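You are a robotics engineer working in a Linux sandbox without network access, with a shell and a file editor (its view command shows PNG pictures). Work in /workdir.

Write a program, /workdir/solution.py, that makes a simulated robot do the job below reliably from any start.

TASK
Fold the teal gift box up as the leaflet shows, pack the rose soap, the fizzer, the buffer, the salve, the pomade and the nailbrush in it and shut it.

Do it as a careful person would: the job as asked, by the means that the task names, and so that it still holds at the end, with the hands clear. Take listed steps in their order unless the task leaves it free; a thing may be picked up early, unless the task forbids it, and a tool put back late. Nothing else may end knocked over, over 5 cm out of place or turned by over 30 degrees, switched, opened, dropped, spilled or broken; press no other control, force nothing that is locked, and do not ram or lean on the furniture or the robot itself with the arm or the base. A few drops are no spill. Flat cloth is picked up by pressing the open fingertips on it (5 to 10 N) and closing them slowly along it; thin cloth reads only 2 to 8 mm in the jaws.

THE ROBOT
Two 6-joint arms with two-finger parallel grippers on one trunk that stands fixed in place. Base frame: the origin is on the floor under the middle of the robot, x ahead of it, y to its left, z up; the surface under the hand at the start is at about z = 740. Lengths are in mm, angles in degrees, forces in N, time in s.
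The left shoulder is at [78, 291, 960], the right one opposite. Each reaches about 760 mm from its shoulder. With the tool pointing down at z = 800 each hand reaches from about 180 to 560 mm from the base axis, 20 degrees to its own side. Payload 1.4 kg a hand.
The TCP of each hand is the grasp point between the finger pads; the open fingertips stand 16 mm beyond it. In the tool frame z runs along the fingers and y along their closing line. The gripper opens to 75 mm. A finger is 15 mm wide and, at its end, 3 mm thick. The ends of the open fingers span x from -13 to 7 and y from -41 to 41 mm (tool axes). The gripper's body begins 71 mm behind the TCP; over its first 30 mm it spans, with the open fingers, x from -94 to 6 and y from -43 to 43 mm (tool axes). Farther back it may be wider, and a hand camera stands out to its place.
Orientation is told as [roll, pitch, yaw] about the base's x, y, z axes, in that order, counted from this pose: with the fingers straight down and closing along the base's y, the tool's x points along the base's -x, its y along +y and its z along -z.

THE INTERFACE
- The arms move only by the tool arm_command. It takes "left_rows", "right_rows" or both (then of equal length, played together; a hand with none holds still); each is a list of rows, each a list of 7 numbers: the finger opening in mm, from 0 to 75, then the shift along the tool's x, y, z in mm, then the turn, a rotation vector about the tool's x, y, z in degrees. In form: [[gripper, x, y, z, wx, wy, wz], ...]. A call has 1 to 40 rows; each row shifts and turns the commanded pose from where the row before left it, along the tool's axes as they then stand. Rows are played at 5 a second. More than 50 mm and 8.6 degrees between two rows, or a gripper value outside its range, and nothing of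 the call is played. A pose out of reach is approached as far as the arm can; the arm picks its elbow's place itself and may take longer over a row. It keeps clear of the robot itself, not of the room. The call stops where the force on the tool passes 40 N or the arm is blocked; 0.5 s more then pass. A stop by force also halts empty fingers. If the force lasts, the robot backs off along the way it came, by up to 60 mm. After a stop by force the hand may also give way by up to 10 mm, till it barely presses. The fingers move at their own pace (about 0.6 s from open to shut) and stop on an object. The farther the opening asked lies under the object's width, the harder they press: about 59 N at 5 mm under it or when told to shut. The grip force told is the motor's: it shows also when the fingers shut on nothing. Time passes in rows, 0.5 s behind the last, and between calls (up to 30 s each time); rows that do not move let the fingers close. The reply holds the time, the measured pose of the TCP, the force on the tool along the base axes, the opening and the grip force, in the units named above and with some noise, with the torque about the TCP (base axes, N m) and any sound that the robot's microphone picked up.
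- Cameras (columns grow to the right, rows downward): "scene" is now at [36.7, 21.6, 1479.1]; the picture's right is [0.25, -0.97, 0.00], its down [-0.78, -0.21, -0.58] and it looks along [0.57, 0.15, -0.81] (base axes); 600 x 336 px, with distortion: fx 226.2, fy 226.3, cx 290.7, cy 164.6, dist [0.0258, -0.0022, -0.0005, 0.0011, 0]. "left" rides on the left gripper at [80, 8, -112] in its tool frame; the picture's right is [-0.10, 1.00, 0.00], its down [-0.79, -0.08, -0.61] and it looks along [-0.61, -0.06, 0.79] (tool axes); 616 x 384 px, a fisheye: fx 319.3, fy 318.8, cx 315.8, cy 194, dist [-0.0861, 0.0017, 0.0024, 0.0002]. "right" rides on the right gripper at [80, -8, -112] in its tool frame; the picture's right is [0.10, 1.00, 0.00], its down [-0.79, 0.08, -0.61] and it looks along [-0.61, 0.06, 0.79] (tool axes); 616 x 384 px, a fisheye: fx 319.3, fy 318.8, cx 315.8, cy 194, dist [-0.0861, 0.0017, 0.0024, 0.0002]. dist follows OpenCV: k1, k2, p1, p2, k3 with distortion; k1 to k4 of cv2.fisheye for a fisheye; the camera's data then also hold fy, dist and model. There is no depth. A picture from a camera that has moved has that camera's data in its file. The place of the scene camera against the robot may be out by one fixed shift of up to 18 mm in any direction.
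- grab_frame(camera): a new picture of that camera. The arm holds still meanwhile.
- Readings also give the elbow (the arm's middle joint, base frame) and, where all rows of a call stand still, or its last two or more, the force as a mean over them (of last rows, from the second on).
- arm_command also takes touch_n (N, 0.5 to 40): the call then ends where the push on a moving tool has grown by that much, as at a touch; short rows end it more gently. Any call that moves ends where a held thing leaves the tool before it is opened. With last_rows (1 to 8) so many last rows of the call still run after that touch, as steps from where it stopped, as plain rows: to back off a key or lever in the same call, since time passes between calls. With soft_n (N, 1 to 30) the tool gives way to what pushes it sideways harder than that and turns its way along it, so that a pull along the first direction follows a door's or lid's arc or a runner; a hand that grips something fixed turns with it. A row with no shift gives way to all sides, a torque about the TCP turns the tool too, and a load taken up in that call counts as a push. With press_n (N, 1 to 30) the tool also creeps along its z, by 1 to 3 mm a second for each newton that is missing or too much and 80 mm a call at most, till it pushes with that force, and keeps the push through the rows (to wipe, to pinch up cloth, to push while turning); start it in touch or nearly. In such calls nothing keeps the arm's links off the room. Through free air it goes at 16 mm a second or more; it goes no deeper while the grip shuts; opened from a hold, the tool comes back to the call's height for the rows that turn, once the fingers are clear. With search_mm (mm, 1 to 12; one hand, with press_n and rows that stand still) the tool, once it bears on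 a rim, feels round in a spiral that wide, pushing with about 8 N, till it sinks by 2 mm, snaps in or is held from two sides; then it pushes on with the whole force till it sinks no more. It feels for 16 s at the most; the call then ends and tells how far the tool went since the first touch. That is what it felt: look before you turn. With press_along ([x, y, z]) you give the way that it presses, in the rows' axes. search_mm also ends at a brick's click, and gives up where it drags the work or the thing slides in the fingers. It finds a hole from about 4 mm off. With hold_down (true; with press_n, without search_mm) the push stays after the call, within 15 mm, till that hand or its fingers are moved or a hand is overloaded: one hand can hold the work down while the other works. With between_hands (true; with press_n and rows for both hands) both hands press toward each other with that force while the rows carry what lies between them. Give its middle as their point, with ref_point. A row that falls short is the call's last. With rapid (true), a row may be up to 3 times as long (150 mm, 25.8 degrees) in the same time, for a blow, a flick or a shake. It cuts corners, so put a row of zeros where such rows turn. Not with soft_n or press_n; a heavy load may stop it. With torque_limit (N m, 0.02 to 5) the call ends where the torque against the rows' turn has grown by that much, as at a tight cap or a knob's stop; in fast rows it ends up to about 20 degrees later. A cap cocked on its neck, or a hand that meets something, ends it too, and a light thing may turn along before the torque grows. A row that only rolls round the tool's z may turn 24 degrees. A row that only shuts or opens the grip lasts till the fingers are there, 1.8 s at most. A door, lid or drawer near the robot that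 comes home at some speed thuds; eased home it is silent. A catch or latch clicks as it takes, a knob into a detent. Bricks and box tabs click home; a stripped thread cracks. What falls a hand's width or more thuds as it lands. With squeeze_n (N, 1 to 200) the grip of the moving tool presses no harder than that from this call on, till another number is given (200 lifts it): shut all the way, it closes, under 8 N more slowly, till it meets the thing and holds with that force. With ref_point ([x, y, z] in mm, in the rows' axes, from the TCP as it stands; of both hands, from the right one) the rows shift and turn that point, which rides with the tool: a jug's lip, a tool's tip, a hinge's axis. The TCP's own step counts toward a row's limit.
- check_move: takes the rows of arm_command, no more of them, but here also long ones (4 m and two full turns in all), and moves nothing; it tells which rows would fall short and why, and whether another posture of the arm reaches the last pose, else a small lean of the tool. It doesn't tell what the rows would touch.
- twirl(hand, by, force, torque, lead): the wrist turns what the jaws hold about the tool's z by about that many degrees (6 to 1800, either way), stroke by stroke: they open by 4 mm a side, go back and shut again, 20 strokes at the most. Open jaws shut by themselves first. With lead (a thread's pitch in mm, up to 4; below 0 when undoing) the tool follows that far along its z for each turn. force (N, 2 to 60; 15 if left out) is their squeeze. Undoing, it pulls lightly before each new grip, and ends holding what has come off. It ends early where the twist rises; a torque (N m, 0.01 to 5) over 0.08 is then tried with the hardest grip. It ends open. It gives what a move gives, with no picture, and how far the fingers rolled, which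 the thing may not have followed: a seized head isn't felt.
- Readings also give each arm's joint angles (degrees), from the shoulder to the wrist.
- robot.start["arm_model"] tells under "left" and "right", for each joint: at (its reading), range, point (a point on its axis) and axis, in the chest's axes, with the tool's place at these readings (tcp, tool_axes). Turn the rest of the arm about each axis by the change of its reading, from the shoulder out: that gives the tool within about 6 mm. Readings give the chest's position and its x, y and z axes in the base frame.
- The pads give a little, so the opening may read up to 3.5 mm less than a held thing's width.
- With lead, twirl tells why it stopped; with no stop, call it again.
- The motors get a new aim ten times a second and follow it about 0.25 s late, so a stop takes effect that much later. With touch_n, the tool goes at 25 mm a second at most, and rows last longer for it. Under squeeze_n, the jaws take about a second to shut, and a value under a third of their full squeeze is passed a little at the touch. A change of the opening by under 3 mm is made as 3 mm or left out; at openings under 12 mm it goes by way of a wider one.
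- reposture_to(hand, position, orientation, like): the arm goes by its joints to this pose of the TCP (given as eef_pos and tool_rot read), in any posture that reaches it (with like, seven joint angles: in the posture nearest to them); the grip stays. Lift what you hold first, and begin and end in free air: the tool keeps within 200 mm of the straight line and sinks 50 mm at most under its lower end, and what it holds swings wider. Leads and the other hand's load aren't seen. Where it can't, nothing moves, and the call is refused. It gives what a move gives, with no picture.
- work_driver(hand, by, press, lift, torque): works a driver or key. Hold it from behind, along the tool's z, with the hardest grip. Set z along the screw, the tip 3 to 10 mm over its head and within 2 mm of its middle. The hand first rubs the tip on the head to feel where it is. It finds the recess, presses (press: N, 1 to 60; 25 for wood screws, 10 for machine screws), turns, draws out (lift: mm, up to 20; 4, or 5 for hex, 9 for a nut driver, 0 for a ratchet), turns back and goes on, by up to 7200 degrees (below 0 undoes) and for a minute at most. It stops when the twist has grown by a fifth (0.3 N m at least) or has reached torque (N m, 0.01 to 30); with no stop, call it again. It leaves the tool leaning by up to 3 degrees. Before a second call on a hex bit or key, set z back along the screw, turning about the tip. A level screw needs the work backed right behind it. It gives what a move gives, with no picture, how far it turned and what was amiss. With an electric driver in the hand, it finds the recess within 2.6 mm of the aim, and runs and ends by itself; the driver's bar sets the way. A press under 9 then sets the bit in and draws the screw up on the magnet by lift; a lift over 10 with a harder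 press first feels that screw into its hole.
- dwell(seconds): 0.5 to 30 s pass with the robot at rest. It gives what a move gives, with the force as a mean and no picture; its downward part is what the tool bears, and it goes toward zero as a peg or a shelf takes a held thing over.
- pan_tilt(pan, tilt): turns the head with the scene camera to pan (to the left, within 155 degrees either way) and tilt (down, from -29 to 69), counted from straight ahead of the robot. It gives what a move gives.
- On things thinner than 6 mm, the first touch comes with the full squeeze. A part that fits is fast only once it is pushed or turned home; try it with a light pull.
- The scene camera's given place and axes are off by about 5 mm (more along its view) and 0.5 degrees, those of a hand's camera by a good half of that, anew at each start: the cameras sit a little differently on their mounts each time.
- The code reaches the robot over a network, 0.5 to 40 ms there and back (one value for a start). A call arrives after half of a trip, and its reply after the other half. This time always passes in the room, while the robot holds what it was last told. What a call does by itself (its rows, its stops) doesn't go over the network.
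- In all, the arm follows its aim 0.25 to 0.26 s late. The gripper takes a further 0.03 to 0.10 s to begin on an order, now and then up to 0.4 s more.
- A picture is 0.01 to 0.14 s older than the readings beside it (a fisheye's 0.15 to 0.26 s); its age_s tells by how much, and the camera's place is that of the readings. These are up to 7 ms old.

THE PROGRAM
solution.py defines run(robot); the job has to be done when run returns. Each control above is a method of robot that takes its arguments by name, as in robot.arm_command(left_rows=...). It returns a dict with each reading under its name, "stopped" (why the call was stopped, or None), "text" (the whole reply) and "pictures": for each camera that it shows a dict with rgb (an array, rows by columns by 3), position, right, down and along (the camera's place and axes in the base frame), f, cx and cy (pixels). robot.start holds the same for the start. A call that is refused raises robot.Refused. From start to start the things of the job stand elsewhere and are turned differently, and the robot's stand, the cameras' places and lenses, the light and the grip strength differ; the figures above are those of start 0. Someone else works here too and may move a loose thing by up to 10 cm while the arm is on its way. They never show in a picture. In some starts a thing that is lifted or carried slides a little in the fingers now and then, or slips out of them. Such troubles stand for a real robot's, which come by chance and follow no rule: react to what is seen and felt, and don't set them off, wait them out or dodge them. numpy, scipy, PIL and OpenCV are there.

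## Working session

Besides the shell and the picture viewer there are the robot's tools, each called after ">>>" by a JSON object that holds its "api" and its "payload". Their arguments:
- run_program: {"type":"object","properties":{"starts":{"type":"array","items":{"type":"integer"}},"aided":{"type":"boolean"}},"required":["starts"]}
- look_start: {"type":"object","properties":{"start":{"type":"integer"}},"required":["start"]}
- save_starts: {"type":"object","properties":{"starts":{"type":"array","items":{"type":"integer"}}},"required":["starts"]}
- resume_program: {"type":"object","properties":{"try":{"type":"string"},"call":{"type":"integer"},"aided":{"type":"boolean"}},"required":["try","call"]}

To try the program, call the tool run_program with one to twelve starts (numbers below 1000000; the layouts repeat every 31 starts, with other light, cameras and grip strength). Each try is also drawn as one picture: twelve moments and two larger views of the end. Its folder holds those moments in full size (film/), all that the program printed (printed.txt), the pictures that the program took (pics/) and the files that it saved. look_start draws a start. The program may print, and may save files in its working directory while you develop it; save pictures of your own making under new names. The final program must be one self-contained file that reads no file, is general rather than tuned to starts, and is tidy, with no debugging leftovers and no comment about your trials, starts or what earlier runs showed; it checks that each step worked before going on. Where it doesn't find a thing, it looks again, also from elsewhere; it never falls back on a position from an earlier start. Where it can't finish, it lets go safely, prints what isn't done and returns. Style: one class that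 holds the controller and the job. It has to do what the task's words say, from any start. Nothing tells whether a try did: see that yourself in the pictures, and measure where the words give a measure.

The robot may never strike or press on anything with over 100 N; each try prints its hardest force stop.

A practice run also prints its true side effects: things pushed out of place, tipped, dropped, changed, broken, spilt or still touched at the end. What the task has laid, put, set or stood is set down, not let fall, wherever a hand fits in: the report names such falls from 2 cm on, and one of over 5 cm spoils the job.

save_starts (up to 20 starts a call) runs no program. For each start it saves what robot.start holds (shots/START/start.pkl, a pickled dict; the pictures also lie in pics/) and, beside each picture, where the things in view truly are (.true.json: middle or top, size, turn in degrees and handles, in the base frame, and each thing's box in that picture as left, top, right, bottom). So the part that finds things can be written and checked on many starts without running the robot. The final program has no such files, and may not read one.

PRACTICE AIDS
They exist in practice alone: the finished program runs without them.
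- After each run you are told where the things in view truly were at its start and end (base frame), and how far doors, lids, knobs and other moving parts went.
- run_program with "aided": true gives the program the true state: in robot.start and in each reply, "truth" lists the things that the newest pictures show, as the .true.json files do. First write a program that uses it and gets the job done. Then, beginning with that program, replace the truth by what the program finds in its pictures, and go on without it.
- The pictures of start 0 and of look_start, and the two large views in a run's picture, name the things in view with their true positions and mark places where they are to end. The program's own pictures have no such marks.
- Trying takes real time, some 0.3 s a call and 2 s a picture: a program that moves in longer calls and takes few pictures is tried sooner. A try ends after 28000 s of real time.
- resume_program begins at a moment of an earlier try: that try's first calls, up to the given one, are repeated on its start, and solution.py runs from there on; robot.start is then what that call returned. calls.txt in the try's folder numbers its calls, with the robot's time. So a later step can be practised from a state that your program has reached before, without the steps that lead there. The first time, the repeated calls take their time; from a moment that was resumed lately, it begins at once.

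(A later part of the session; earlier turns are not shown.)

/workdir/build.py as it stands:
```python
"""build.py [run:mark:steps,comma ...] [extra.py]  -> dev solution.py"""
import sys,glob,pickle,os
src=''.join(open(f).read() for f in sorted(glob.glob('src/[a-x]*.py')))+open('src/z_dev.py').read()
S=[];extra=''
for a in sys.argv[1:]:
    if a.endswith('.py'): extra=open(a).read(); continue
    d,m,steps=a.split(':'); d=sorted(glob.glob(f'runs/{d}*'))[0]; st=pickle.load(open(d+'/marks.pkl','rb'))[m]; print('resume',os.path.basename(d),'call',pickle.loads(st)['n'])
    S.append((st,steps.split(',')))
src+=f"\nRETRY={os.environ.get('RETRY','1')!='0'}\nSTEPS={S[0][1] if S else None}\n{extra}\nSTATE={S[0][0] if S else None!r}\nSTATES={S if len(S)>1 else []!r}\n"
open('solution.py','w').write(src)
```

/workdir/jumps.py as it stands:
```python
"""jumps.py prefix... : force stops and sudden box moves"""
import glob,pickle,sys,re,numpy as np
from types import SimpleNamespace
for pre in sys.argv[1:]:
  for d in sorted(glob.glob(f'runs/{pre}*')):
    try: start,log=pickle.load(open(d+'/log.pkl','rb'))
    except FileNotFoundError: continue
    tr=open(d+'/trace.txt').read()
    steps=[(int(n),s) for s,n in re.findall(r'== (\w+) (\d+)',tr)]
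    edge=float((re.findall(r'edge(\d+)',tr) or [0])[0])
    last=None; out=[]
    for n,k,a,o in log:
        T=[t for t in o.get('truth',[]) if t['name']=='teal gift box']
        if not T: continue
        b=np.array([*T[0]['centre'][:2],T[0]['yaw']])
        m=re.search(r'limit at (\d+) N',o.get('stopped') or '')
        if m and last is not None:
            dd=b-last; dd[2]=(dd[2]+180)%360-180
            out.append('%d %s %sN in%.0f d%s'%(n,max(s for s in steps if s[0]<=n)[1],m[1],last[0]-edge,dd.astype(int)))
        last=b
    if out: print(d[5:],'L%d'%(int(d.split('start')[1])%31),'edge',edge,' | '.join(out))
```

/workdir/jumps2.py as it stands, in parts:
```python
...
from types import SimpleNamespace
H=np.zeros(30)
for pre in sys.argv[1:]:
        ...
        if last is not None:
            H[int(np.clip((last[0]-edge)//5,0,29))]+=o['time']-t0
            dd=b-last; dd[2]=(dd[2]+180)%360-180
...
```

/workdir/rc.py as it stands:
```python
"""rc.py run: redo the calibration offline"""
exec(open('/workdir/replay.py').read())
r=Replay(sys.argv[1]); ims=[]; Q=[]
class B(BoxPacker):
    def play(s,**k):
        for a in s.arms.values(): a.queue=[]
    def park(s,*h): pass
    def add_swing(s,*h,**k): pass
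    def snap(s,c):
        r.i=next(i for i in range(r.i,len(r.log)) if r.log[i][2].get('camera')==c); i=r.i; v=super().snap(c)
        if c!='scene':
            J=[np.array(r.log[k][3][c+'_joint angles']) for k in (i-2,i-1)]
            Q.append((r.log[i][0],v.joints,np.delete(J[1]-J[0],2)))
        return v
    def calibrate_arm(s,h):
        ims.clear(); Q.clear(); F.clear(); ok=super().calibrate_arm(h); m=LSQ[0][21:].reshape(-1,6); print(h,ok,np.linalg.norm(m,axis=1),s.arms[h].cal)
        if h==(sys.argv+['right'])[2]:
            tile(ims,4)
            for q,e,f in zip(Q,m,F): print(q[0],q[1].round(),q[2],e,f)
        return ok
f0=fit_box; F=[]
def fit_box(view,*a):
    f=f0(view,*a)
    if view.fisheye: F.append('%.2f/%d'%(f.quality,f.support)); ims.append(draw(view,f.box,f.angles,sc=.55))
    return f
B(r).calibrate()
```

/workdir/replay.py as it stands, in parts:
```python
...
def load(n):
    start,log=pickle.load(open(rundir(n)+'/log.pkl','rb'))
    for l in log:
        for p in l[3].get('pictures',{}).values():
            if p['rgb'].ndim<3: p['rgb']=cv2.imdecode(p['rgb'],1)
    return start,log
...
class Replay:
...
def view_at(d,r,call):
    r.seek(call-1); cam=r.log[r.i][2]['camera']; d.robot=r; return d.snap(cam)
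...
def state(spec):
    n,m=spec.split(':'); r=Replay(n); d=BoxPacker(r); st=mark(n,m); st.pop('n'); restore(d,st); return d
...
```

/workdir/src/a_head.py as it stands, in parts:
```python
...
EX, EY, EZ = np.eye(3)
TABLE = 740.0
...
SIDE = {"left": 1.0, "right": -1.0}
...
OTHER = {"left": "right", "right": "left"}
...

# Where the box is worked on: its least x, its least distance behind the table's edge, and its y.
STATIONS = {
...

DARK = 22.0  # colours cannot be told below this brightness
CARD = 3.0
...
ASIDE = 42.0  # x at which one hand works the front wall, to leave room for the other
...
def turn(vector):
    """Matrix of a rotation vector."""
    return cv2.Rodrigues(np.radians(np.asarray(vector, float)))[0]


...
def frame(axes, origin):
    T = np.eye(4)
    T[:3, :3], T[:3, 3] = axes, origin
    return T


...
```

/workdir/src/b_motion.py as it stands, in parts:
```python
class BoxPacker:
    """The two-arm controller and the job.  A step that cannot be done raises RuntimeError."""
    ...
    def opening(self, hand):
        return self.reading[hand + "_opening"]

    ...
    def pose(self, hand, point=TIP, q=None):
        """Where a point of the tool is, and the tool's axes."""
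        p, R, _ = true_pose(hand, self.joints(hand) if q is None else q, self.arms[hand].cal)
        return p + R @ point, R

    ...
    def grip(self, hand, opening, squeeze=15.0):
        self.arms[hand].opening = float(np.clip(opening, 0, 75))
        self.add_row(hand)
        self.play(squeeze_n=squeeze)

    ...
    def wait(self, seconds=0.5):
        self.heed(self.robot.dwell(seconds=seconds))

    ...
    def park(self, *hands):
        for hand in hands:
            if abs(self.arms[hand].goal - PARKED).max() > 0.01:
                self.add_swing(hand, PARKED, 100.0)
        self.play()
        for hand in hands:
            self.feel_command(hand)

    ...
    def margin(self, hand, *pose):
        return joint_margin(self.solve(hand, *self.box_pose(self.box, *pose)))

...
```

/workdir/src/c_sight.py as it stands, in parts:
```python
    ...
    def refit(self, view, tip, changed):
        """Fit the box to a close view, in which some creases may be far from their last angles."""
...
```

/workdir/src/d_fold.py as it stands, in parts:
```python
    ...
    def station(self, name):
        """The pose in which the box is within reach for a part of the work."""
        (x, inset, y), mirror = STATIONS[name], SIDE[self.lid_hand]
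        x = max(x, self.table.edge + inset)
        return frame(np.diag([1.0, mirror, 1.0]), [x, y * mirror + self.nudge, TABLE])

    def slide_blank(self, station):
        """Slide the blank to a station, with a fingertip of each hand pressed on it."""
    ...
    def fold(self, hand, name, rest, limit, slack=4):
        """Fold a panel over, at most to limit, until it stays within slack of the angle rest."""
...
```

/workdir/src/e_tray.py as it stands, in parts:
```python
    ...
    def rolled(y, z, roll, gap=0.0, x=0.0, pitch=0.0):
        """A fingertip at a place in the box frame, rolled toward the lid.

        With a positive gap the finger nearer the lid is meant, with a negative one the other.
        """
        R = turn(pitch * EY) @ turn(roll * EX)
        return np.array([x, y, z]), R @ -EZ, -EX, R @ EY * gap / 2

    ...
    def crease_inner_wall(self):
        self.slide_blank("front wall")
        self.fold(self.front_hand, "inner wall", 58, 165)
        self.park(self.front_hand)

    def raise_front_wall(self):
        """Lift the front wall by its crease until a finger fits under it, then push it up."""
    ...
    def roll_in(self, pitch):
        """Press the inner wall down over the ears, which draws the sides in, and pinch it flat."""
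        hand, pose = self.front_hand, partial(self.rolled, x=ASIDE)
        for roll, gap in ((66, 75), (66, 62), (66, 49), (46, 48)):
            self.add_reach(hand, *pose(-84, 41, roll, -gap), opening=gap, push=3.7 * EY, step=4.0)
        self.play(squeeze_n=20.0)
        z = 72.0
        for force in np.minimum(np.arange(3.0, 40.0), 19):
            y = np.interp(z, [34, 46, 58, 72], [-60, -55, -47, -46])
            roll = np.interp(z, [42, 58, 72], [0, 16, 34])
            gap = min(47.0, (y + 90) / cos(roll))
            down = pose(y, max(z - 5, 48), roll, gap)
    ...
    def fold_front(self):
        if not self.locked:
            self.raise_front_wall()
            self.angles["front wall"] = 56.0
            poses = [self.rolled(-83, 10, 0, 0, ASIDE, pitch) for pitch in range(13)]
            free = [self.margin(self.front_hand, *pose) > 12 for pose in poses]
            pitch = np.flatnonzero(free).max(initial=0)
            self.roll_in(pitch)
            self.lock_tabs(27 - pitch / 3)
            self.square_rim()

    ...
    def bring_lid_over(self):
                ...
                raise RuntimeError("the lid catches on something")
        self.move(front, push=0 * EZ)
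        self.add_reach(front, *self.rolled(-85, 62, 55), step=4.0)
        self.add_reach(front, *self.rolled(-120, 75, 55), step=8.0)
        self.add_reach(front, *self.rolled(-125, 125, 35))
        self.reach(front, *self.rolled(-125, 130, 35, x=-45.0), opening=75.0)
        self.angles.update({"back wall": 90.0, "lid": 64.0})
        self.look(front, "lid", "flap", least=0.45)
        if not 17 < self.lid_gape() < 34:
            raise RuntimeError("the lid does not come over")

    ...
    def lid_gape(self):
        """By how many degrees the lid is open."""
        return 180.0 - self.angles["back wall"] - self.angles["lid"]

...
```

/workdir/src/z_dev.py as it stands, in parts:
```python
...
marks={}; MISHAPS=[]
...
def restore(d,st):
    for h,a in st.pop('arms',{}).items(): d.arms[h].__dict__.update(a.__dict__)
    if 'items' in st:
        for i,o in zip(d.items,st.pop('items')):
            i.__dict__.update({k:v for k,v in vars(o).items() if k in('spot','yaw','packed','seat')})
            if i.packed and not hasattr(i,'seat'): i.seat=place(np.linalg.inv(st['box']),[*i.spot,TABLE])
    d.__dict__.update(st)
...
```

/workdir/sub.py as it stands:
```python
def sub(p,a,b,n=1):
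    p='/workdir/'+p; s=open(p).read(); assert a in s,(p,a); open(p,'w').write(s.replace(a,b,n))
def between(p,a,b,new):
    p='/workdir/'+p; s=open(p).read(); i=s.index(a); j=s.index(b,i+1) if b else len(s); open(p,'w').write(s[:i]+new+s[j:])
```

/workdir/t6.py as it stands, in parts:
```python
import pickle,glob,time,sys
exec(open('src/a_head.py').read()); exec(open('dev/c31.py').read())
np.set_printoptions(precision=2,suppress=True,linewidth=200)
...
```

```bash
cd /workdir && nproc; while pgrep -f mock.py >/dev/null; do sleep 5; done; for s in 6 9 15 18 28; do echo L$s; grep -v "^== clear" /tmp/m$s.txt | tail -3 | cut -c1-700; done
```

```text
2
L6
 p8 g0/34 f0# ros r [ 530 -280] > [441 -29] p8  r20/15 . 621 go_above r at -0 -32 73 e -0 0 -0 F 0 0 -0 g0/0 f0 
 p8 g0/36 f0# sal r [ 491 -360] > [387 -35] p8  r20/4 . 638 go_above r at -54 -38 73 e -0 0 -0 F 0 0 -0 g0/0 f0 
give 13/q4, slide_blank 4/q6, fold:far wall 1/q6, fold:near wall 2/q4, fold_ear:far front ear 13/q4, fold_ear:far back ear 13/q4, fold_ear:near back ear 12/q6, fold:inner wall 13/q4, raise_front_wall 13/q4, roll_in 6/q3, lock_tabs 11/q3, square_rim 13/q4, take_tray 13/q4, fold:near wing 3/q6, fold:far wing 13/q4, fold:flap 3/q4, raise_back_wall 13/q4, bring_lid_over 13/q4, calls 663 time 1304 warnings 25
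L9
 p8 g0/34 f0# ros r [ 376 -388] > [446 -29] p8  r20/14 . 632 go_above r at -0 -32 73 e -0 0 -0 F 0 0 -0 g0/0 f0 
 p8 g0/36 f0# sal r [ 492 -395] > [392 -35] p8  r20/4 . 649 go_above r at -54 -38 73 e -0 0 -0 F 0 0 -0 g0/0 f0 
give 8/q3, slide_blank 6/q6, fold:far wall 1/q6, fold:near wall 3/q4, fold_ear:far front ear 13/q4, fold_ear:far back ear 12/q4, fold_ear:near back ear 13/q4, fold:inner wall 13/q4, raise_front_wall 13/q4, roll_in 9/q3, lock_tabs 10/q4, square_rim 11/q4, take_tray 13/q4, fold:near wing 3/q4, fold:far wing 9/q6, fold:flap 13/q4, raise_back_wall 5/q4, tuck_back_ears 14/q4, bring_lid_over 6/q4, calls 673 time 1331 warnings 32
L15
 p8 g0/34 f0# ros r [ 477 -370] > [434 -29] p8  r20/14 . 615 go_above r at -0 -32 73 e -0 0 -0 F 0 0 -0 g0/0 f0 
 p8 g0/36 f0# sal r [ 390 -320] > [380 -35] p8  r20/4 . 632 go_above r at -54 -38 73 e -0 0 -0 F 0 0 -0 g0/0 f0 
slide_blank 7/q6, fold:far wall 1/q6, fold:near wall 3/q4, fold_ear:far front ear 13/q4, fold_ear:near front ear 13/q3, fold_ear:far back ear 13/q4, fold_ear:near back ear 6/q6, fold:inner wall 13/q4, raise_front_wall 13/q4, roll_in 11/q4, lock_tabs 13/q6, square_rim 13/q4, take_tray 13/q4, fold:near wing 3/q4, fold:far wing 13/q4, fold:flap 13/q4, raise_back_wall 13/q4, bring_lid_over 13/q4, calls 657 time 1287 warnings 25
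L18
 p8 g0/34 f0# ros r [ 520 -410] > [439 -29] p8  r20/14 . 636 go_above r at -0 -32 73 e -0 0 -0 F 0 0 -0 g0/0 f0 
 p8 g0/36 f0# sal r [ 390 -400] > [385 -35] p8  r20/4 . 653 go_above r at -54 -38 73 e -0 0 -0 F 0 0 -0 g0/0 f0 
slide_blank 6/q6, fold:far wall 1/q6, fold:near wall 3/q4, fold_ear:far front ear 13/q4, fold_ear:far back ear 13/q4, fold_ear:near back ear 12/q6, fold:inner wall 13/q4, raise_front_wall 13/q4, roll_in 9/q4, lock_tabs 12/q4, square_rim 13/q4, take_tray 13/q4, fold:near wing 4/q6, fold:far wing 13/q4, fold:flap 8/q4, raise_back_wall 13/q4, bring_lid_over 13/q4, calls 677 time 1331 warnings 33
L28
 p8 g0/34 f0# ros r [ 400 -380] > [444 -29] p8  r20/15 . 613 go_above r at -0 32 73 e -0 -0 -0 F -0 0 0 g0/0 f0 
 p8 g0/36 f0# sal r [ 510 -390] > [390 -35] p8  r20/4 . 630 go_above r at -54 38 73 e -0 -0 -0 F 0 0 0 g0/0 f0 
slide_blank 6/q6, fold:far wall 1/q6, fold:near wall 3/q4, fold_ear:far front ear 13/q4, fold_ear:far back ear 13/q4, fold:inner wall 13/q4, raise_front_wall 13/q4, roll_in 6/q3, lock_tabs 11/q3, square_rim 13/q4, take_tray 13/q4, fold:near wing 4/q6, fold:far wing 8/q6, fold:flap 13/q4, raise_back_wall 10/q4, bring_lid_over 11/q4, calls 655 time 1281 warnings 32
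```

```bash
cd /workdir && sed -e "s/H\[int(np.clip((last\[0\]-edge)\/\/5,0,29))\]+=o\['time'\]-t0/k_=max(s for s in steps if s[0]<=n)[1]; S.setdefault(k_,np.zeros(5,int))[np.searchsorted([62,74,84,100],last[0]-edge)]+=round(o['time']-t0)/" -e "s/^H=np.zeros(30)/S={}/" -e "s/^    if out:.*//" -e "s/^print({i.*/print(*S.items(),sep='\\\\n')/" jumps2.py > /tmp/j3.py; python3 /tmp/j3.py 087 088 089 091
```

```text
('calibrate', array([   0,    0,    0,    0, 6431]))
('clear_table', array([   0,    0,    0,    0, 7254]))
('far_wall', array([1129,  420,  578,  561, 4541]))
('near_wall', array([ 296,   74,   38,  232, 6017]))
('ears', array([1624,  214,  432, 1400, 4987]))
('inner', array([ 201,  309,  400,  607, 2629]))
('front', array([   0,  470,  334,  993, 4758]))
('near_wing', array([  0,  30,   0,   0, 531]))
('far_wing', array([  0, 256,   0,   0, 333]))
('flap', array([  0, 110,   0,   6, 163]))
('back_wall', array([ 263,  102,  101,  157, 2268]))
('pack', array([ 586, 1136,  274, 2169, 5311]))
('shut', array([ 496,  920,   18,  236, 3527]))
('end', array([ 13,  12,   0,   7, 136]))
('lid_edges', array([ 439,   14,  145,  564, 8036]))
```

```bash
cd /workdir && cat src/f_items.py; sed -n 125,202p src/c_sight.py
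```

```text
    # ------------------------------------------------------------------- items

    def others(self, item):
        return [other for other in self.items if other is not item]

    def boxed(self, points):
        """Whether points of the table lie within the tray's walls."""
        inside = abs((points - self.box[:2, 3]) @ self.box[:2, :2]) < [96, 80]
        return bool(self.locked) and inside.all()

    def match(self, view, item, spot, others):
        return fit_item(view, item, spot, others, self.table.edge, self.boxed(spot))

    def find_items(self):
        """Find the table and the items that are not packed yet.  Gives those that are missing."""
        self.park(*SIDE)
        missing = [item for item in self.items if not item.packed]
        for item in self.items:
            if item.packed:
                item.spot = place(self.box, item.seat)[:2]
        floor = place(self.box, list(product((-52, 0, 52), (-32, 32), [0])))[:, :2]
        for pan, tilt in ((0, 54), (28, 54), (-28, 54), (0, 42), (0, 68)):
            if not missing:
                break
            self.heed(self.robot.pan_tilt(pan=pan, tilt=tilt))
            view = self.snap("scene")
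            table = survey(view)
            self.table = self.table or table
            matches = [
                (np.linalg.norm((look - item.look) / LOOK_SPREAD), spot, item)
                for (spot, look), item in product(zip(table.spots, table.looks), missing)
            ]
            if self.locked:
                matches += product([6.0], floor, missing)  # colours cannot be told in the tray
            for unlikeness, spot, item in sorted(matches, key=lambda match: match[0]):
                placed = [other for other in self.items if other not in missing]
                free = all(item_distance(other, spot) > 8 for other in placed)
                if item in missing and free and unlikeness <= 6:
                    score, *found = self.match(view, item, spot, placed)
                    if score > 0.28 + 0.008 * unlikeness:
                        item.spot, item.yaw = found
                        missing.remove(item)
        return missing

    def inspect(self, hand, item):
        """Measure an item's place from a hand's camera."""
        self.feel_command(hand)
        view = self.snap(hand)
        score, *found = self.match(view, item, item.spot, self.others(item))
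        if score < item.match:
            raise RuntimeError(f"the {item.name} is not where it was")
        item.spot, item.yaw = found

    def clearance(self, hand, q, opening, item):
        """How far a hand is from the box, the other items, the leaflet, the deck and the table."""
        spheres = arm_spheres(hand, q, self.arms[hand].cal, opening)[:-12]
        centres, (x, y, z, radius) = spheres[:, :3], spheres.T
        ahead, beside = self.table.stand.T[..., None]
        stand = np.hypot(np.maximum(ahead + 0.3 * (z - TABLE) - x, 0), beside - y)
        gaps = [item_distance(other, centres) for other in self.others(item)]
        gaps = [np.maximum(gap, z - TABLE - 22) for gap in gaps]
        gaps.append(card_distance(panel_frames(self.box, self.angles), centres))
        gaps.append(stand.min(0, initial=1e3) - 10)
        gaps.append(np.maximum(x - DECK_X, z - DECK_Z - 10))
        gaps.append(np.where(radius > 15, z - TABLE - 12, np.inf))
        return (np.min(gaps, 0) - radius).min()

    def posture(self, hand, item, p, R, opening):
        """A pose of the finger pads, the place above it, and how much room the arm has there."""
        above = p + 62 * EZ - 20 * R[:, 2] * [1, 1, 0]
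        deep, low, high = (self.solve(hand, at, R, PAD) for at in (p - 4 * EZ, p + 6 * EZ, above))
        room = min(joint_margin(deep), joint_margin(low) - 4, joint_margin(high) - 4, 20)
        if room > 0:
            room = min(room, 2 * self.clearance(hand, low, opening, item) + 4)
        return SimpleNamespace(p=p, R=R, above=above, q=high, opening=opening, room=room)

    def grasp(self, hand, item, spot, yaw, pitch, opening):
        """The best hold on an item at a spot, with the tool pitched about its closing line."""
        postures = []
        for heading in range(0, 360, 30) if yaw is None else (yaw, yaw + 180):
            side = turn(heading * EZ) @ EX
            R = tool_axes(-EZ * cos(pitch) - side * sin(pitch), side)
            posture = self.posture(hand, item, np.array([*spot, TABLE + 11]), R, opening)
            posture.heading = heading
            posture.merit = posture.room + 2 * side[:2] @ unit(SHOULDER[hand][:2] - spot)
            postures.append(posture)
        return max(postures, key=lambda posture: (posture.room > 0, posture.merit))

    def plan_carry(self, hand, item, spot, yaw):
        """How a hand best takes an item to a spot, if it can; at any yaw if none is given."""
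        plans = []
        for across, pitch in product((0,) if item.round else (0, 90), range(-34, 39, 6)):
            span = item.length if across else item.width
            heading = None if item.round else item.yaw + across
            take = self.grasp(hand, item, item.spot, heading, pitch, min(span + 24, 75))
            if take.room > 0:
                heading = None if yaw is None else yaw + across
                give = self.grasp(hand, item, spot, heading, pitch, span + 8)
                plan = SimpleNamespace(take=take, give=give, across=across, span=span)
                plan.merit = min(take.merit, give.merit) - 0.15 * abs(pitch - 8) - 0.3 * span
                if give.room > 0:
                    plans.append(plan)
        return max(plans, key=lambda plan: plan.merit, default=None)

    def go_above(self, hand, posture, opening=None):
        self.park(OTHER[hand])
        self.add_swing(hand, posture.q, 45.0, opening)
        self.play()

    def touch_down(self, hand, p, R):
        """Lower the finger pads to a point, where the fingers or their load should come to rest."""
        self.move(hand, p + 24 * EZ, R, PAD, step=10.0)
        self.settle(hand, 2.0)
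        self.add_line(hand, p + 6 * EZ, step=5.0)
        self.move(hand, p - 4 * EZ, push=-2 * EZ, step=2.5)
        height = self.pose(hand, PAD)[0][2] - p[2]
        self.move(hand, p + (height + 1) * EZ, push=0 * EZ)
        return height

    def take(self, hand, item, plan):
        self.grip(hand, plan.take.opening)
        if self.touch_down(hand, plan.take.p, plan.take.R) > 10:
            raise RuntimeError(f"the fingers do not get round the {item.name}")
        self.move(hand, self.pose(hand, PAD, self.arms[hand].goal)[0] + 3 * EZ)
        self.load = hand, plan.take
        self.grip(hand, 0.0, GENTLE)
        self.wait()
        self.check_hold(hand, item)
        self.move(hand, plan.take.above, step=8.0)
        self.check_hold(hand, item)

    def check_hold(self, hand, item):
        if self.opening(hand) < item.height - 5:
            raise RuntimeError(f"the {item.name} is not held")

    def put_back(self):
        """Set an item that is still in the fingers down where it was taken."""
        (hand, posture), self.load = self.load, None
        if self.opening(hand) > 8:
            self.go_above(hand, posture)
            self.touch_down(hand, posture.p, posture.R)
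            self.grip(hand, self.opening(hand) + 12)

    def give(self, hand, item, plan, p, R):
        self.check_hold(hand, item)
        item.spot, item.yaw = p[:2], plan.give.heading - plan.across
        self.touch_down(hand, p, R)
        self.grip(hand, self.opening(hand) + 9)
        self.load = None
        self.move(hand, p + plan.give.above - plan.give.p, step=8.0)
        self.grip(hand, 75.0)
        self.inspect(hand, item)

    def fetch(self, hand, item, spot, yaw=None):
        """Pick an item up so that it can be put down at a spot.  Gives the plan, if any."""
        plan = self.plan_carry(hand, item, spot, yaw)
        for tolerance in (10, 10, 25, np.inf):
            if plan is None:
                return None
            self.go_above(hand, plan.take, 75.0)
            self.inspect(hand, item)
            before, plan = plan.take, self.plan_carry(hand, item, spot, yaw)
            if plan:
                moved = before.p - plan.take.p + (before.R - plan.take.R) @ [20, 0, -20]
                if np.linalg.norm(moved) < tolerance:
                    self.go_above(hand, plan.take)
                    self.take(hand, item, plan)
                    return plan
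        return None

    def rake(self, hand, item):
        """Draw an item that is too far to grasp nearer, with a fingertip pressed on it."""
        out = unit([*(item.spot - SHOULDER[hand][:2]), 0.0])

        def plan(*sides):
            postures = []
            for pitch, side, beyond in product(range(30, 71, 4), sides, (-4, 2, 8)):
                R = tool_axes(out * sin(pitch) - EZ * cos(pitch), side)
                p = [*item.spot, TABLE + 22] + beyond * out - R @ (TIP - PAD)
                posture = self.posture(hand, item, p, R, 0.0)
                postures.append(((posture.room > 0, posture.room + 2 * beyond), posture))
            best = max(postures, key=lambda entry: entry[0])[1]
            if best.room <= 0:
                raise RuntimeError(f"the {item.name} is out of reach")
            return best

        posture = plan(np.cross(EZ, out), np.cross(out, EZ))
        self.go_above(hand, posture, 0.0)
        self.inspect(hand, item)
        posture = plan(posture.R[:, 0])
        p = posture.p + self.touch_down(hand, posture.p, posture.R) * EZ
        self.add_line(hand, push=-4 * EZ)
        self.move(hand, p - 70 * out, push=-4 * EZ - 2 * out, step=5.0)
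        self.lift(hand, 85)
        item.spot = item.spot - 55 * out[:2]

    def hands_for(self, item):
        return sorted(SIDE, key=lambda hand: np.linalg.norm(item.spot - SHOULDER[hand][:2]))

    def swept(self, points):
        """How far points are outside the area that the blank passes over between its stations."""
        poses = [self.station(name) for name in ("far wall", "near wall", "ears")]
        poses += [] if self.locked else [self.box]
        area = cv2.convexHull(np.float32(np.vstack([place(T, EDGES.points)[:, :2] for T in poses])))
        return -np.array([cv2.pointPolygonTest(area, tuple(point), True) for point in points])

    def set_aside(self, item):
        """Move an item to a free spot beside the blank's way that is within easy reach."""
        hand = self.hands_for(item)[0]
        spots = self.table.room
        reach = np.linalg.norm(spots - SHOULDER[hand][:2], axis=1)
        spots = spots[(reach < 475) & (spots[:, 0] > 325)]
        spots = spots[self.swept(spots) > item.length / 2 + 28]
        free = np.min([item_distance(other, spots) for other in self.others(item)], 0)
        merit = np.minimum(free - item.length / 2, 32) + abs(spots) @ [0.01, -0.05]
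        for spot in spots[np.argsort(-merit)[:15:5]]:
            plan = self.fetch(hand, item, spot)
            if plan:
                self.go_above(hand, plan.give)
                return self.give(hand, item, plan, plan.give.p, plan.give.R)
        self.rake(hand, item)

    def in_the_way(self, item):
        reach = np.linalg.norm(item.spot - SHOULDER[self.hands_for(item)[0]][:2])
        covered = self.swept([item.spot])[0] < item.length / 2 + 16
        return (covered or reach > 488 or item.spot[0] < 312) and not self.is_in(item)

    def clear_table(self):
        """Set aside the items that lie where the box must slide, or too far or near to pack."""
        for _ in range(14):
            for item in self.find_items():
                raise RuntimeError(f"the {item.name} cannot be found")
            waiting = [item for item in self.items if self.in_the_way(item)]
            if not waiting:
                return
            self.set_aside(min(waiting, key=lambda item: item.spot[0]))
        raise RuntimeError("the table cannot be cleared")

    def uncover(self):
        """Draw the tray back from items that its lid hides or hems in, and set them aside."""
        self.slide_tray("flap")
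        self.clear_table()
        self.slide_tray("packing")

    def free_slots(self, item, yaw):
        """Places in the box where there is room for an item, those nearest its own slot first."""
        own = self.station("packing")[:3, :3] @ [*item.slot, CARD + 11]
        corners = item_outline(item, yaw)
        cover = np.vstack([corners, corners / 2, (corners + np.roll(corners, 1, 0)) / 2])
        shifts = product(range(-120, 121, 8), range(-80, 81, 8), [0])
        for slot in own + sorted(shifts, key=np.linalg.norm):
            spot = place(self.box, slot)[:2]
            free = all(item_distance(other, spot + cover).min() > 2 for other in self.others(item))
            if free and (abs(slot[:2] + corners @ self.box[:2, :2]) < [84, 66]).all():
                yield slot

    def pack_item(self, item):
        """Put an item into a free slot.  Tells if a hand could reach both."""
        yaw = 90 + np.degrees(np.arctan2(self.box[1, 0], self.box[0, 0]))
        slots = list(self.free_slots(item, yaw))[:30:2]
        for slot, hand in product(slots, self.hands_for(item)):
            plan = self.fetch(hand, item, place(self.box, slot)[:2], yaw)
            if plan:
                before = self.box[:3, :3]
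                self.go_above(hand, plan.give)
                self.check_hold(hand, item)
                self.look(hand)
                p, R = place(self.arms[hand].box, slot), self.box[:3, :3] @ before.T @ plan.give.R
                self.give(hand, item, plan, p, R)
                return True
        return False

    def is_in(self, item):
        return item.packed or self.boxed(item.spot + item_outline(item, item.yaw))

    def pack(self):
        self.slide_tray("packing")
        if self.find_items():
            self.uncover()
        for item in sorted(self.items, key=lambda item: (self.hands_for(item), -item.slot[0])):
            if not self.is_in(item) and not self.pack_item(item):
                if self.in_the_way(item):
                    self.uncover()
                else:
                    self.set_aside(item)
                self.pack_item(item)
            if not self.is_in(item):
                raise RuntimeError(f"the {item.name} is not in the box")
            item.packed, item.seat = True, place(np.linalg.inv(self.box), [*item.spot, TABLE])
        self.park(*SIDE)
        """Measure the box from a hand's camera; changed are creases that were just worked."""
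        self.worked.update(changed)
        self.feel_command(hand)
        view, tip = self.snap(hand), self.pose(hand)[0]
        fit = self.refit(view, tip, changed)
        if fit.quality < 0.8 and self.worked != set(changed):
            wider = self.refit(view, tip, self.worked)
            fit = wider if wider.quality > 0.85 else fit
        if fit.quality < least:
            raise RuntimeError("the box is not where it was")
        self.arms[hand].box, self.box = fit.box, self.laid_flat(fit.box)
        self.angles = {**fit.angles, **self.locked}

    def viewpoints(self, hand, count):
        """Well spread postures from which a hand's camera sees much of the flat blank."""
        random = np.random.default_rng(1)
        postures = []
        for _ in range(1500):
            heading = turn(EZ * (random.uniform(-115, 115) - 30 * SIDE[hand]))
            R = turn([*random.uniform(-32, 32, 2), 0]) @ heading @ tool_axes(-EZ, -EX)
            target = place(self.box, [random.uniform(-70, 70), random.uniform(-110, 250), 0])
            eye = target - R @ [-0.4, 0.0, 0.92] * random.uniform(190, 300)
            tip = eye - R @ [80.0, 0.0, -128.0]
            q = self.solve(hand, tip, R)
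            if tip[2] > TABLE + 55 and tip[1] * SIDE[hand] > -120 and joint_margin(q) > 5:
                x, room = self.spheres(hand, q)[:-12, 0], self.headroom(hand, q, 55.0, EDGES.points)
                if x.max() < 530 and x.min() > 150 and room > 0:
                    postures.append((eye[2], q))
        postures = np.array([q for _, q in sorted(postures, key=lambda entry: -entry[0])])
        chosen = list(postures[:1])
        while len(chosen) < min(count, len(postures)):
            apart = np.linalg.norm((postures[:, None] - chosen) * [1, 1, 1, 1, 1.5, 0.7], axis=2)
            chosen.append(postures[apart.min(1).argmax()])
        return chosen[:1] + sorted(chosen[1:], key=lambda q: q[5] * -np.sign(chosen[0][5]))

    def calibrate_arm(self, hand):
        """Learn the arm's and its camera's errors from pictures of the flat blank."""
        arm = self.arms[hand]
        spread = np.r_[25, 25, 15, 4, 4, 4, [0.1] * len(CREASES)]
        sightings = []

        def misfit(cal):
            errors = [(cal - CAL_MEAN) / CAL_SPREAD]
            for view, tip, box, weight in sightings:
                moved = frame(view.axes, view.eye) @ np.linalg.inv(self.camera_frame(view, cal))
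                D = moved @ self.box @ np.linalg.inv(box)
                errors.append(weight @ np.r_[place(D, tip) - tip, turn_vector(D[:3, :3])])
            return np.concatenate(errors)

        for q in self.viewpoints(hand, 12):
            self.add_swing(hand, q, opening=0.0)
            self.play()
            view, tip = self.snap(hand), self.pose(hand)[0]
            fit = fit_box(view, self.box, self.angles, tip, spread, (50, 40, 25, 12, 6, 3, 3))
            if fit.quality > 0.65:
                seen = np.linalg.inv(fit.information[:6, :6] + np.diag(spread[:6] ** -2))
                doubt = seen + np.diag([0.4] * 3 + [0.08] * 3) ** 2
                sightings.append((view, tip, fit.box, np.linalg.cholesky(np.linalg.inv(doubt)).T))
                arm.cal = least_squares(misfit, arm.cal, loss="soft_l1", f_scale=2, max_nfev=8).x
        self.park(hand)
        return len(sightings) >= 8 and np.median(abs(misfit(arm.cal))) < 1.8

    def calibrate(self):
        """Find the flat blank and calibrate both arms on it."""
        self.find_box(range(0, 360, 10))
        self.box[:3, 0] *= np.sign(self.box[0, 0])
        self.lid_hand = "left" if self.box[1, 1] > 0 else "right"
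        self.front_hand = OTHER[self.lid_hand]
        for hand in SIDE:
            for _ in range(3):
                before = self.box
                calibrated = self.calibrate_arm(hand)
                self.find_box()
                if calibrated and abs((self.box - before) * [200, 200, 0, 1]).max() < 2.5:
                    break
            else:
                raise RuntimeError(f"the {hand} arm cannot be calibrated")
```

```bash
cd /workdir && cat > ed.py <<'EOF'
from sub import *
s=open('src/a_head.py').read()
a=s.index('# Where the box is worked on'); b=s.index('DARK = 22.0')
s=s[:a]+'''# Where the box is worked on: its least x, the most at which the hands still reach, and its y.
STATIONS = {
    "far wall": (372, 382, -44),
    "near wall": (410, 470, -40),
    "ears": (375, 386, -10),
    "inner wall": (380, 446, -10),
    "front wall": (380, 432, -10),
    "far wing": (396, 396, -105),
    "near wing": (400, 470, -105),
    "flap": (398, 440, -105),
    "lid": (390, 434, -80),
    "packing": (375, 434, 0),
}

'''+s[b:]
open('src/a_head.py','w').write(s)
sub('src/d_fold.py','''        """The pose in which the box is within reach for a part of the work."""
        (x, inset, y), mirror = STATIONS[name], SIDE[self.lid_hand]
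        x = max(x, self.table.edge + inset)
''','''        """Where the box is within reach for a part of the work, with as much of it on the table
        as that allows."""
        (least, most, y), mirror = STATIONS[name], SIDE[self.lid_hand]
        x = max(np.clip(self.table.edge + 112, least, most), self.table.edge + 48)
''')
sub('src/e_tray.py','''        self.slide_blank("front wall")
        self.fold(self.front_hand, "inner wall", 58, 165)
        self.park(self.front_hand)
''','''        self.slide_blank("inner wall")
        self.fold(self.front_hand, "inner wall", 58, 165)
''')
sub('src/e_tray.py','''        if not self.locked:
            self.raise_front_wall()
''','''        if not self.locked:
            self.slide_blank("front wall")
            self.raise_front_wall()
''')
sub('src/e_tray.py','''        hand, pose = self.front_hand, partial(self.rolled, x=ASIDE)
''','''        hand, pose = self.front_hand, partial(self.rolled, x=ASIDE, pitch=min(pitch - 4, 0))
''')
sub('src/e_tray.py','''            self.wait()
            self.grip(hand, 13.0)
''','''            self.wait()
            if self.clicks < 2 and self.opening(hand) > 9.5:  # the tabs stand beside their slots
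                for squeeze in (35.0, 9.0):
                    self.grip(hand, 0.0, squeeze)
                    self.wait()
            self.grip(hand, 13.0)
''')
sub('src/f_items.py','''("far wall", "near wall", "ears")]''','''("far wall", "near wall", "ears", "inner wall")]''')
EOF
PYTHONPATH=. python3 ed.py; cat ev.py; python3 build.py; for s in 6 28; do (X='STATIONS["front wall"]=(445,445,-10)' N=60 W=13 python3 mock.py $s 2>&1 | cut -c1-400 > /tmp/m$s.txt &) ; done; sleep 5; while pgrep -f mock.py >/dev/null; do sleep 3; done; for s in 6 28; do grep -E "FAIL|calls|^c[0-9]" /tmp/m$s.txt | grep -vE "elbow|^c[0-9]+ \{(left|right) box[^}]*\}" | cut -c1-300; done
```

```text
"""ev.py run...: redo all looks offline, compare with truth"""
from replay import *
def truth_at(log,c):
    T={}
    for n,k,a,o in log:
        if n>c: break
        for t in o.get('truth',[]):
            m=t['name'][14:]; m=TRUE.get(m,m).replace('left','near').replace('right','far')
            if 'now' in t: T[m]=t['now']
    return T
if __name__=='__main__':
  for run_ in sys.argv[1:]:
    M=pickle.load(open(rundir(run_)+'/marks.pkl','rb')); r=Replay(run_); out=[]; last={}
    for k in M:
        if not k.isdigit(): continue
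        c=int(k)+2; d=BoxPacker(r); st=pickle.loads(M[k]); st.pop('n'); restore(d,st); T=truth_at(r.log,c)
        ch=[n for n in T if abs(T[n]-last.get(n,0))>3 or abs(T[n]-d.angles[n])>10]; last=T
        r.seek(c-1); cam=r.log[r.i][2]['camera']
        try: d.look(cam,*ch)
        except RuntimeError as e: pass
        out.append('%d q%.2f z%.1f'%(c,d.fit.quality,d.fit.box[2,3]-740)+''.join(' %.0f(%.0f)'%(d.fit.angles[n],T[n]) for n in ch))
    print(run_,' | '.join(out))
c294 {right table: 21} [pry:1262, pinch:1240]
c327 {hands: 19} [lock_tabs:1441, fold_front:1483]
c330 {hands: 8, right box: (-5, 27, rim), right xmax: 622} [lock_tabs:1450, fold_front:1483]
c331 {hands: 9} [lock_tabs:1451, fold_front:1483]
c332 {hands: 10, right box: (2, 27, rim), right xmax: 622} [lock_tabs:1457, fold_front:1483]
c334 {hands: 10} [lock_tabs:1451, fold_front:1483]
c335 {hands: 11, right box: (2, 27, rim), right xmax: 622} [lock_tabs:1457, fold_front:1483]
c336 {hands: 8} [lock_tabs:1461, fold_front:1483]
c338 {right xmax: 622} [lock_tabs:1470, fold_front:1483]
c419 {left table: 21} [pry:1262, pinch:1240]
c420 {left table: 22} [pinch:1247, fold:1299 far wing]
slide_blank 4/q6, fold:far wall 1/q6, fold:near wall 3/q4, fold_ear:near back ear 13/q6, roll_in 4/q3, lock_tabs 10/q3, fold:near wing 3/q4, fold:flap 4/q4, raise_back_wall 13/q4, calls 663 time 1303 warnings 23
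c111 {left q: ([ 27.,  53.,  64.,  63.,  90., 116.])} [fold:1291 far wall, fold_side_wall:1312 far wall]
c124 {left table: 20} [pry:1262, pinch:1240]
c125 {left table: 21, left q: ([ 27.,  53.,  64.,  63.,  90., 116.])} [pinch:1247, fold:1299 far wall]
c319 {hands: 18} [lock_tabs:1441, fold_front:1483]
c322 {hands: 9, left box: (-5, 26, front wall)} [lock_tabs:1450, fold_front:1483]
c323 {hands: 9} [lock_tabs:1451, fold_front:1483]
c324 {hands: 10, left box: (2, 26, front wall)} [lock_tabs:1457, fold_front:1483]
c326 {hands: 10} [lock_tabs:1451, fold_front:1483]
c327 {hands: 11, left box: (2, 26, front wall)} [lock_tabs:1457, fold_front:1483]
c328 {hands: 8} [lock_tabs:1461, fold_front:1483]
c361 {right table: 19} [pry:1262, pinch:1240]
c363 {right table: 18} [pinch:1247, fold:1299 near wing]
c411 {right table: 19} [pry:1262, pinch:1240]
c412 {right table: 20} [pinch:1247, fold:1299 far wing]
c462 {right table: 22} [pry:1262, pinch:1240]
slide_blank 6/q6, fold:far wall 1/q6, fold:near wall 2/q4, roll_in 9/q3, lock_tabs 13/q4, fold:near wing 3/q6, fold:far wing 8/q6, raise_back_wall 12/q4, bring_lid_over 12/q4, calls 655 time 1282 warnings 26
```

```bash
cd /workdir && cat > t25.py <<'EOF'
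from replay import *
C=pickle.load(open('cal_by_layout.pkl','rb'))
d=state('089_start37:front')
for L in (6,9,15,18,28,16):
    for h in SIDE: d.arms[h].cal=C[L][h]
    m=-1 if L==28 else 1; h='left' if L==28 else 'right'
    for x,y in ((432,-10),(445,-10),(445,-25)):
        d.box=frame(np.diag([1.,m,1]),[x,y*m,TABLE])
        free=[d.margin(h,*d.rolled(-83,10,0,0,ASIDE,p))>12 for p in range(13)]; pitch=np.flatnonzero(free).max(initial=0)
        P=[(-84,41,66,-75),(-84,41,46,-48),(-46,67,34,47),(-47,53,16,45),(-55,48,4,35),(-60,48,0,30)]
        sl=turn(-(27-pitch/3)*EX)@-EZ, turn(238*EZ)@EX
        print(L,x,y,'pitch',pitch,[[round(d.margin(h,*d.rolled(*p,x=ASIDE,pitch=k))) for p in P] for k in (0,-3)],round(d.margin(h,*d.rolled(-58,13,0,31,ASIDE,pitch))),round(d.margin(h,*d.rolled(-80,85,0,0,21))),'|',[round(d.margin(OTHER[h],p,*sl)) for p in([-70,-66,74],[-70,-78,64])])
EOF
python3 t25.py
```

```text
6 432 -10 pitch 4 [[22, 42, 43, 32, 21, 17], [23, 43, 48, 37, 27, 24]] 12 17 | [19, 18]
6 445 -10 pitch 2 [[22, 42, 40, 28, 16, 11], [22, 43, 45, 34, 24, 20]] 8 13 | [20, 19]
6 445 -25 pitch 3 [[22, 42, 39, 29, 19, 14], [22, 43, 45, 35, 26, 22]] 11 15 | [19, 17]
9 432 -10 pitch 4 [[21, 41, 42, 30, 20, 16], [21, 42, 47, 36, 27, 23]] 10 16 | [23, 21]
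9 445 -10 pitch 1 [[21, 41, 38, 27, 15, 10], [21, 42, 44, 33, 23, 19]] 12 12 | [24, 23]
9 445 -25 pitch 3 [[20, 41, 38, 28, 17, 13], [21, 41, 43, 34, 25, 21]] 8 14 | [22, 21]
15 432 -10 pitch 7 [[23, 44, 47, 36, 27, 23], [23, 44, 52, 41, 32, 29]] 12 22 | [13, 12]
15 445 -10 pitch 5 [[23, 43, 44, 33, 23, 19], [23, 44, 49, 39, 29, 25]] 11 19 | [15, 13]
15 445 -25 pitch 6 [[23, 43, 43, 34, 25, 21], [23, 44, 48, 39, 30, 27]] 11 20 | [13, 12]
18 432 -10 pitch 5 [[20, 40, 43, 32, 21, 17], [21, 41, 48, 37, 27, 24]] 10 17 | [19, 18]
18 445 -10 pitch 2 [[20, 40, 40, 28, 17, 12], [21, 41, 46, 34, 24, 20]] 12 13 | [20, 19]
18 445 -25 pitch 4 [[20, 40, 40, 29, 19, 15], [20, 41, 45, 35, 26, 22]] 9 15 | [19, 17]
28 432 -10 pitch 4 [[23, 43, 44, 32, 21, 17], [24, 44, 49, 38, 28, 24]] 11 17 | [21, 20]
28 445 -10 pitch 2 [[23, 43, 41, 28, 16, 11], [24, 44, 46, 35, 24, 20]] 5 13 | [22, 21]
28 445 -25 pitch 3 [[23, 43, 40, 29, 19, 14], [23, 44, 46, 35, 26, 22]] 9 15 | [21, 20]
16 432 -10 pitch 9 [[24, 44, 52, 40, 30, 26], [24, 45, 57, 45, 35, 32]] 9 25 | [21, 20]
16 445 -10 pitch 6 [[24, 44, 49, 37, 26, 22], [24, 45, 54, 42, 32, 28]] 10 22 | [22, 21]
16 445 -25 pitch 7 [[23, 44, 48, 38, 28, 24], [24, 44, 53, 43, 34, 30]] 12 23 | [21, 19]
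```

```bash
cd /workdir && cat > ed.py <<'EOF'
from sub import *
sub('src/e_tray.py',', pitch=min(pitch - 4, 0))',')')
sub('src/e_tray.py','''self.rolled(-83, 10, 0, 0, ASIDE, pitch) for pitch in range(13)]
            free = [self.margin(self.front_hand, *pose) > 12 for''','''self.rolled(-58, 13, 0, 31, ASIDE, pitch) for pitch in range(13)]
            free = [self.margin(self.front_hand, *pose) > 9 for''')
EOF
PYTHONPATH=. python3 ed.py; cat > le.py <<'EOF'
"""le.py prefix...: looks that were off, or of low quality"""
import glob,re,sys
N=0
for pre in sys.argv[1:]:
  for d in sorted(glob.glob(f'runs/{pre}*')):
    out=[]
    for m in re.finditer(r' look (\d+) (.) q([\d.]+)((?: [a-z ]+~-?\d+\(-?\d+\))*)',open(d+'/trace.txt').read()):
        A=re.findall(r' ([a-z ]+)~(-?\d+)\((-?\d+)\)',m[4]); N+=bool(A)
        if any(abs(int(a)-int(b))>7 for n,a,b in A if n!='back wall') or float(m[3])<.7: out.append(m[1]+' q'+m[3]+m[4])
    if out: print(d[5:],' | '.join(out))
print(N)
EOF
python3 le.py 089 091
```

```text
089_start36 450 q0.98 far wall~27(0) | 464 q0.99 far wall~46(0) | 482 q0.98 far wall~69(0) | 501 q0.99 far wall~78(0) | 543 q1.00 near wall~-1(78) | 556 q1.00 near wall~23(78) | 572 q0.99 near wall~55(78) | 629 q0.94 far front ear~77(0) | 632 q0.99 near front ear~-0(77) | 661 q0.96 far back ear~77(0) | 664 q1.00 near back ear~0(78) | 867 q0.93 near wing~25(0) | 879 q0.93 near wing~56(0) | 894 q0.94 near wing~87(0) | 909 q0.93 near wing~91(0) | 928 q1.00 far wing~-1(91) | 940 q1.00 far wing~6(91) | 950 q1.00 far wing~5(91) | 965 q1.00 far wing~30(91) | 984 q1.00 far wing~64(91) | 1051 q0.97 far back ear~92(76) | 1054 q0.91 near back ear~76(92)
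089_start40 1055 q0.68
091_start128 627 q0.87 front wall~87(52) | 743 q0.89 front wall~73(53)
091_start129 257 q0.98 far wall~31(0) | 275 q0.99 far wall~63(0) | 293 q0.97 far wall~77(0) | 337 q1.00 near wall~-0(78) | 349 q0.99 near wall~23(78) | 364 q0.99 near wall~55(78) | 424 q0.91 far front ear~79(-3) | 427 q0.97 near front ear~-3(78) | 460 q1.00 far back ear~77(-3) | 463 q0.93 near back ear~-3(78) | 654 q1.00 near wing~33(0) | 657 q0.91 near wing~33(0) | 670 q0.94 near wing~63(0) | 685 q0.95 near wing~88(0) | 700 q0.94 near wing~92(0) | 717 q0.99 far wing~-1(92) | 728 q1.00 far wing~9(92) | 741 q1.00 far wing~35(92) | 758 q0.98 far wing~72(92) | 822 q0.91 far back ear~92(76) | 825 q0.91 near back ear~75(92) | 1082 q0.74 lid~71(63) flap~8(54) | 1109 q0.63 lid~77(40)
091_start134 441 q0.98 near front ear~-28(0)
091_start141 527 q0.97 near front ear~-24(75)
091_start144 698 q0.63 front wall~70(53)
091_start150 1097 q0.68 lid~62(63) flap~51(53)
091_start152 297 q0.99 far wall~30(0) | 300 q0.98 far wall~31(0) | 313 q0.99 far wall~65(0) | 331 q0.99 far wall~78(0) | 372 q0.99 near wall~-1(77) | 384 q1.00 near wall~17(77) | 395 q0.99 near wall~35(77) | 408 q1.00 near wall~66(77) | 461 q0.91 far front ear~77(-1) | 464 q0.99 near front ear~-1(77) | 496 q0.96 far back ear~77(-1) | 499 q0.99 near back ear~-0(77)
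935
```

```bash
cd /workdir && ls runs/091_start129/pics | wc -l; ls runs/091_start129/pics | tail -12 | tr '\n' ' '; sed -n '/^def fit_box/,$p' src/a_head.py
```

```text
300
952_left.json 952_left.png 955_left.json 955_left.png 967_left.json 967_left.png 978_left.json 978_left.png 981_left.json 981_left.png 994_left.json 994_left.png def fit_box(view, box, angles, pivot, spread, reaches):
    """Fit the box's pose and crease angles to its edges in one picture.

    spread is how far the guess may be out: three shifts, three turns about pivot, then the
    creases.  reaches are the search distances in pixels, from coarse to fine.
    """
    change = np.zeros(len(spread))
    fit = SimpleNamespace()
    for reach in (*reaches, None):
        R = turn(change[3:6])
        fit.box = frame(R, pivot + change[:3] - R @ pivot) @ box
        fit.angles = {n: angles[n] + d for n, d in zip(CREASES, change[6:])}
        if reach is None:
            return fit
        frames = panel_frames(fit.box, fit.angles)
        points, away, owners, free = outline(view, frames)
        fit.quality = fit.support = 0.0
        if free.sum() < 25:
            return fit
        pixels, found = find_edges(view, points, away, free, reach)
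        found &= free | (reach <= 4)
        if found.sum() < 20:
            return fit
        expected = free.sum()
        points, away, owners, free = points[found], away[found], owners[found], free[found]
        error = (sight_lines(view, pixels[found]) - unit(points - view.eye)) * away
        error = error.sum(1) * view.focal[0]
        gain = away * (view.focal[0] / np.linalg.norm(points - view.eye, axis=1))[:, None]
        J = [*gain.T, *np.radians(np.cross(points - pivot, gain)).T]
        for name, carried in zip(CREASES, EDGES.carried[owners].T):
            T = frames[name]
            arm = points - place(T, PANELS[name].crease)
            axis = np.cross(T[:3, :3] @ PANELS[name].outward, T[:3, 2])
            J.append(np.radians(np.cross(arm, gain) @ axis) * carried)
        J = np.array(J).T
        step = np.zeros(len(spread))
        for scale in reach * np.array([1.0, 0.5, 0.25, 0.25]):
            weight = np.where(free, 1.0, 0.3) / (1 + ((error - J @ step) / scale) ** 2) ** 2
            fit.information = J.T @ (J * weight[:, None]) * (3 / reach)
            total = fit.information + np.diag(spread**-2.0)
            pull = J.T @ (weight * error) * (3 / reach) - change / spread**2
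            step = np.linalg.solve(total, pull)
        change += step
        fit.quality = (free & (abs(error - J @ step) < 1.5)).sum() / expected
        fit.support = (fit.quality - 0.4) * expected
```

```bash
cd /workdir && cat > t26.py <<'EOF'
"""perturbed replays of the lid/flap look"""
from replay import *
import time
rng=np.random.default_rng(int(sys.argv[1])); bad=n=0; t0=time.time(); Q=[]
for dd in sorted(glob.glob('runs/089*')+glob.glob('runs/091*'))[int(sys.argv[1])%2::2]:
    run_=dd[5:]; tr=open(dd+'/trace.txt').read(); ms=list(re.finditer(r' look (\d+) (.) q[\d.]+ lid~\d+\((\d+)\) flap~-?\d+\((\d+)\)',tr))
    if not ms: continue
    M=pickle.load(open(dd+'/marks.pkl','rb')); r=Replay(run_)
    for m in ms:
        c=int(m[1]); d=BoxPacker(r); st=pickle.loads(M.get(str(c-2)) or M[str(c-4)]); st.pop('n'); restore(d,st); v=view_at(d,r,c); B=d.box.copy(); A=dict(d.angles)
        for k in range(int(sys.argv[2])):
            d.box=frame(turn(rng.normal(0,.6)*EZ)@B[:3,:3],B[:3,3]+[*rng.normal(0,2,2),0]); d.angles={**A,'flap':A['flap']+rng.normal(0,2),'lid':A['lid']+rng.normal(0,1.5)}
            f=d.refit(v,d.pose(v.camera)[0],('lid','flap')); n+=1; Q.append(f.quality)
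            if abs(f.angles['lid']-int(m[3]))>4 or abs(f.angles['flap']-int(m[4]))>7: bad+=1; print(run_,c,'q%.2f'%f.quality,'%.0f(%s) %.0f(%s)'%(f.angles['lid'],m[3],f.angles['flap'],m[4]),end=' | ')
print('\n',bad,n,'q',np.percentile(Q,[0,10,50]).round(2).tolist(),round(time.time()-t0))
EOF
(python3 t26.py 0 8 > /tmp/a.txt &); python3 t26.py 1 8; sleep 15; cat /tmp/a.txt
```

```text
 0 80 q [0.68, 0.76, 0.86] 75

 0 88 q [0.59, 0.7, 0.84] 77
```

```bash
cd /workdir && cat > ed.py <<'EOF'
from sub import *
sub('src/e_tray.py','if not 17 < self.lid_gape() < 34:','if not 17 < self.lid_gape() < 34 or self.angles["flap"] < 30:')
EOF
PYTHONPATH=. python3 ed.py
python3 build.py; (N=0 W=9 python3 mock.py 9 | tail -1 | cut -c1-400 > /tmp/a.txt &); N=0 W=9 python3 mock.py 16 | grep -E "FAIL|calls" | cut -c1-400; sleep 8; cat /tmp/a.txt; python3 rc.py 072_start31 none | tail -3 | cut -c1-300
```

```text
fold:near wall 3/q4, fold:near wing 3/q4, calls 631 time 1249 warnings 20
slide_blank 6/q6, fold:far wall 2/q6, fold:near wall 3/q4, fold:near wing 4/q6, fold:far wing 9/q6, raise_back_wall 8/q4, bring_lid_over 8/q4, calls 683 time 1356 warnings 22
left True [3.2 2.7 2.7 1.3 3.3 1.4 1.9 3.4 4.3 2.5 3.7 1.6] [ 0.5  0.   0.4 -3.4  1.3 -0.1 -7.9 -7.6  2.8  0.  -1.1  0.   0.2  0.4  0.7 -0.1 -0.2 -0.2  2.4  1.2  3.4]
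right True [ 5.7  2.1  1.7  2.4  2.1  4.7  2.1  5.7  2.2  1.4 17.   4.2] [ -0.3   0.4   0.   -3.5  -0.9   2.4 -13.9  -8.4   3.   -0.1  -1.4   0.1   0.1   0.4   0.7  -0.2   0.    0.1  -0.8  -2.7  -4.8]
```

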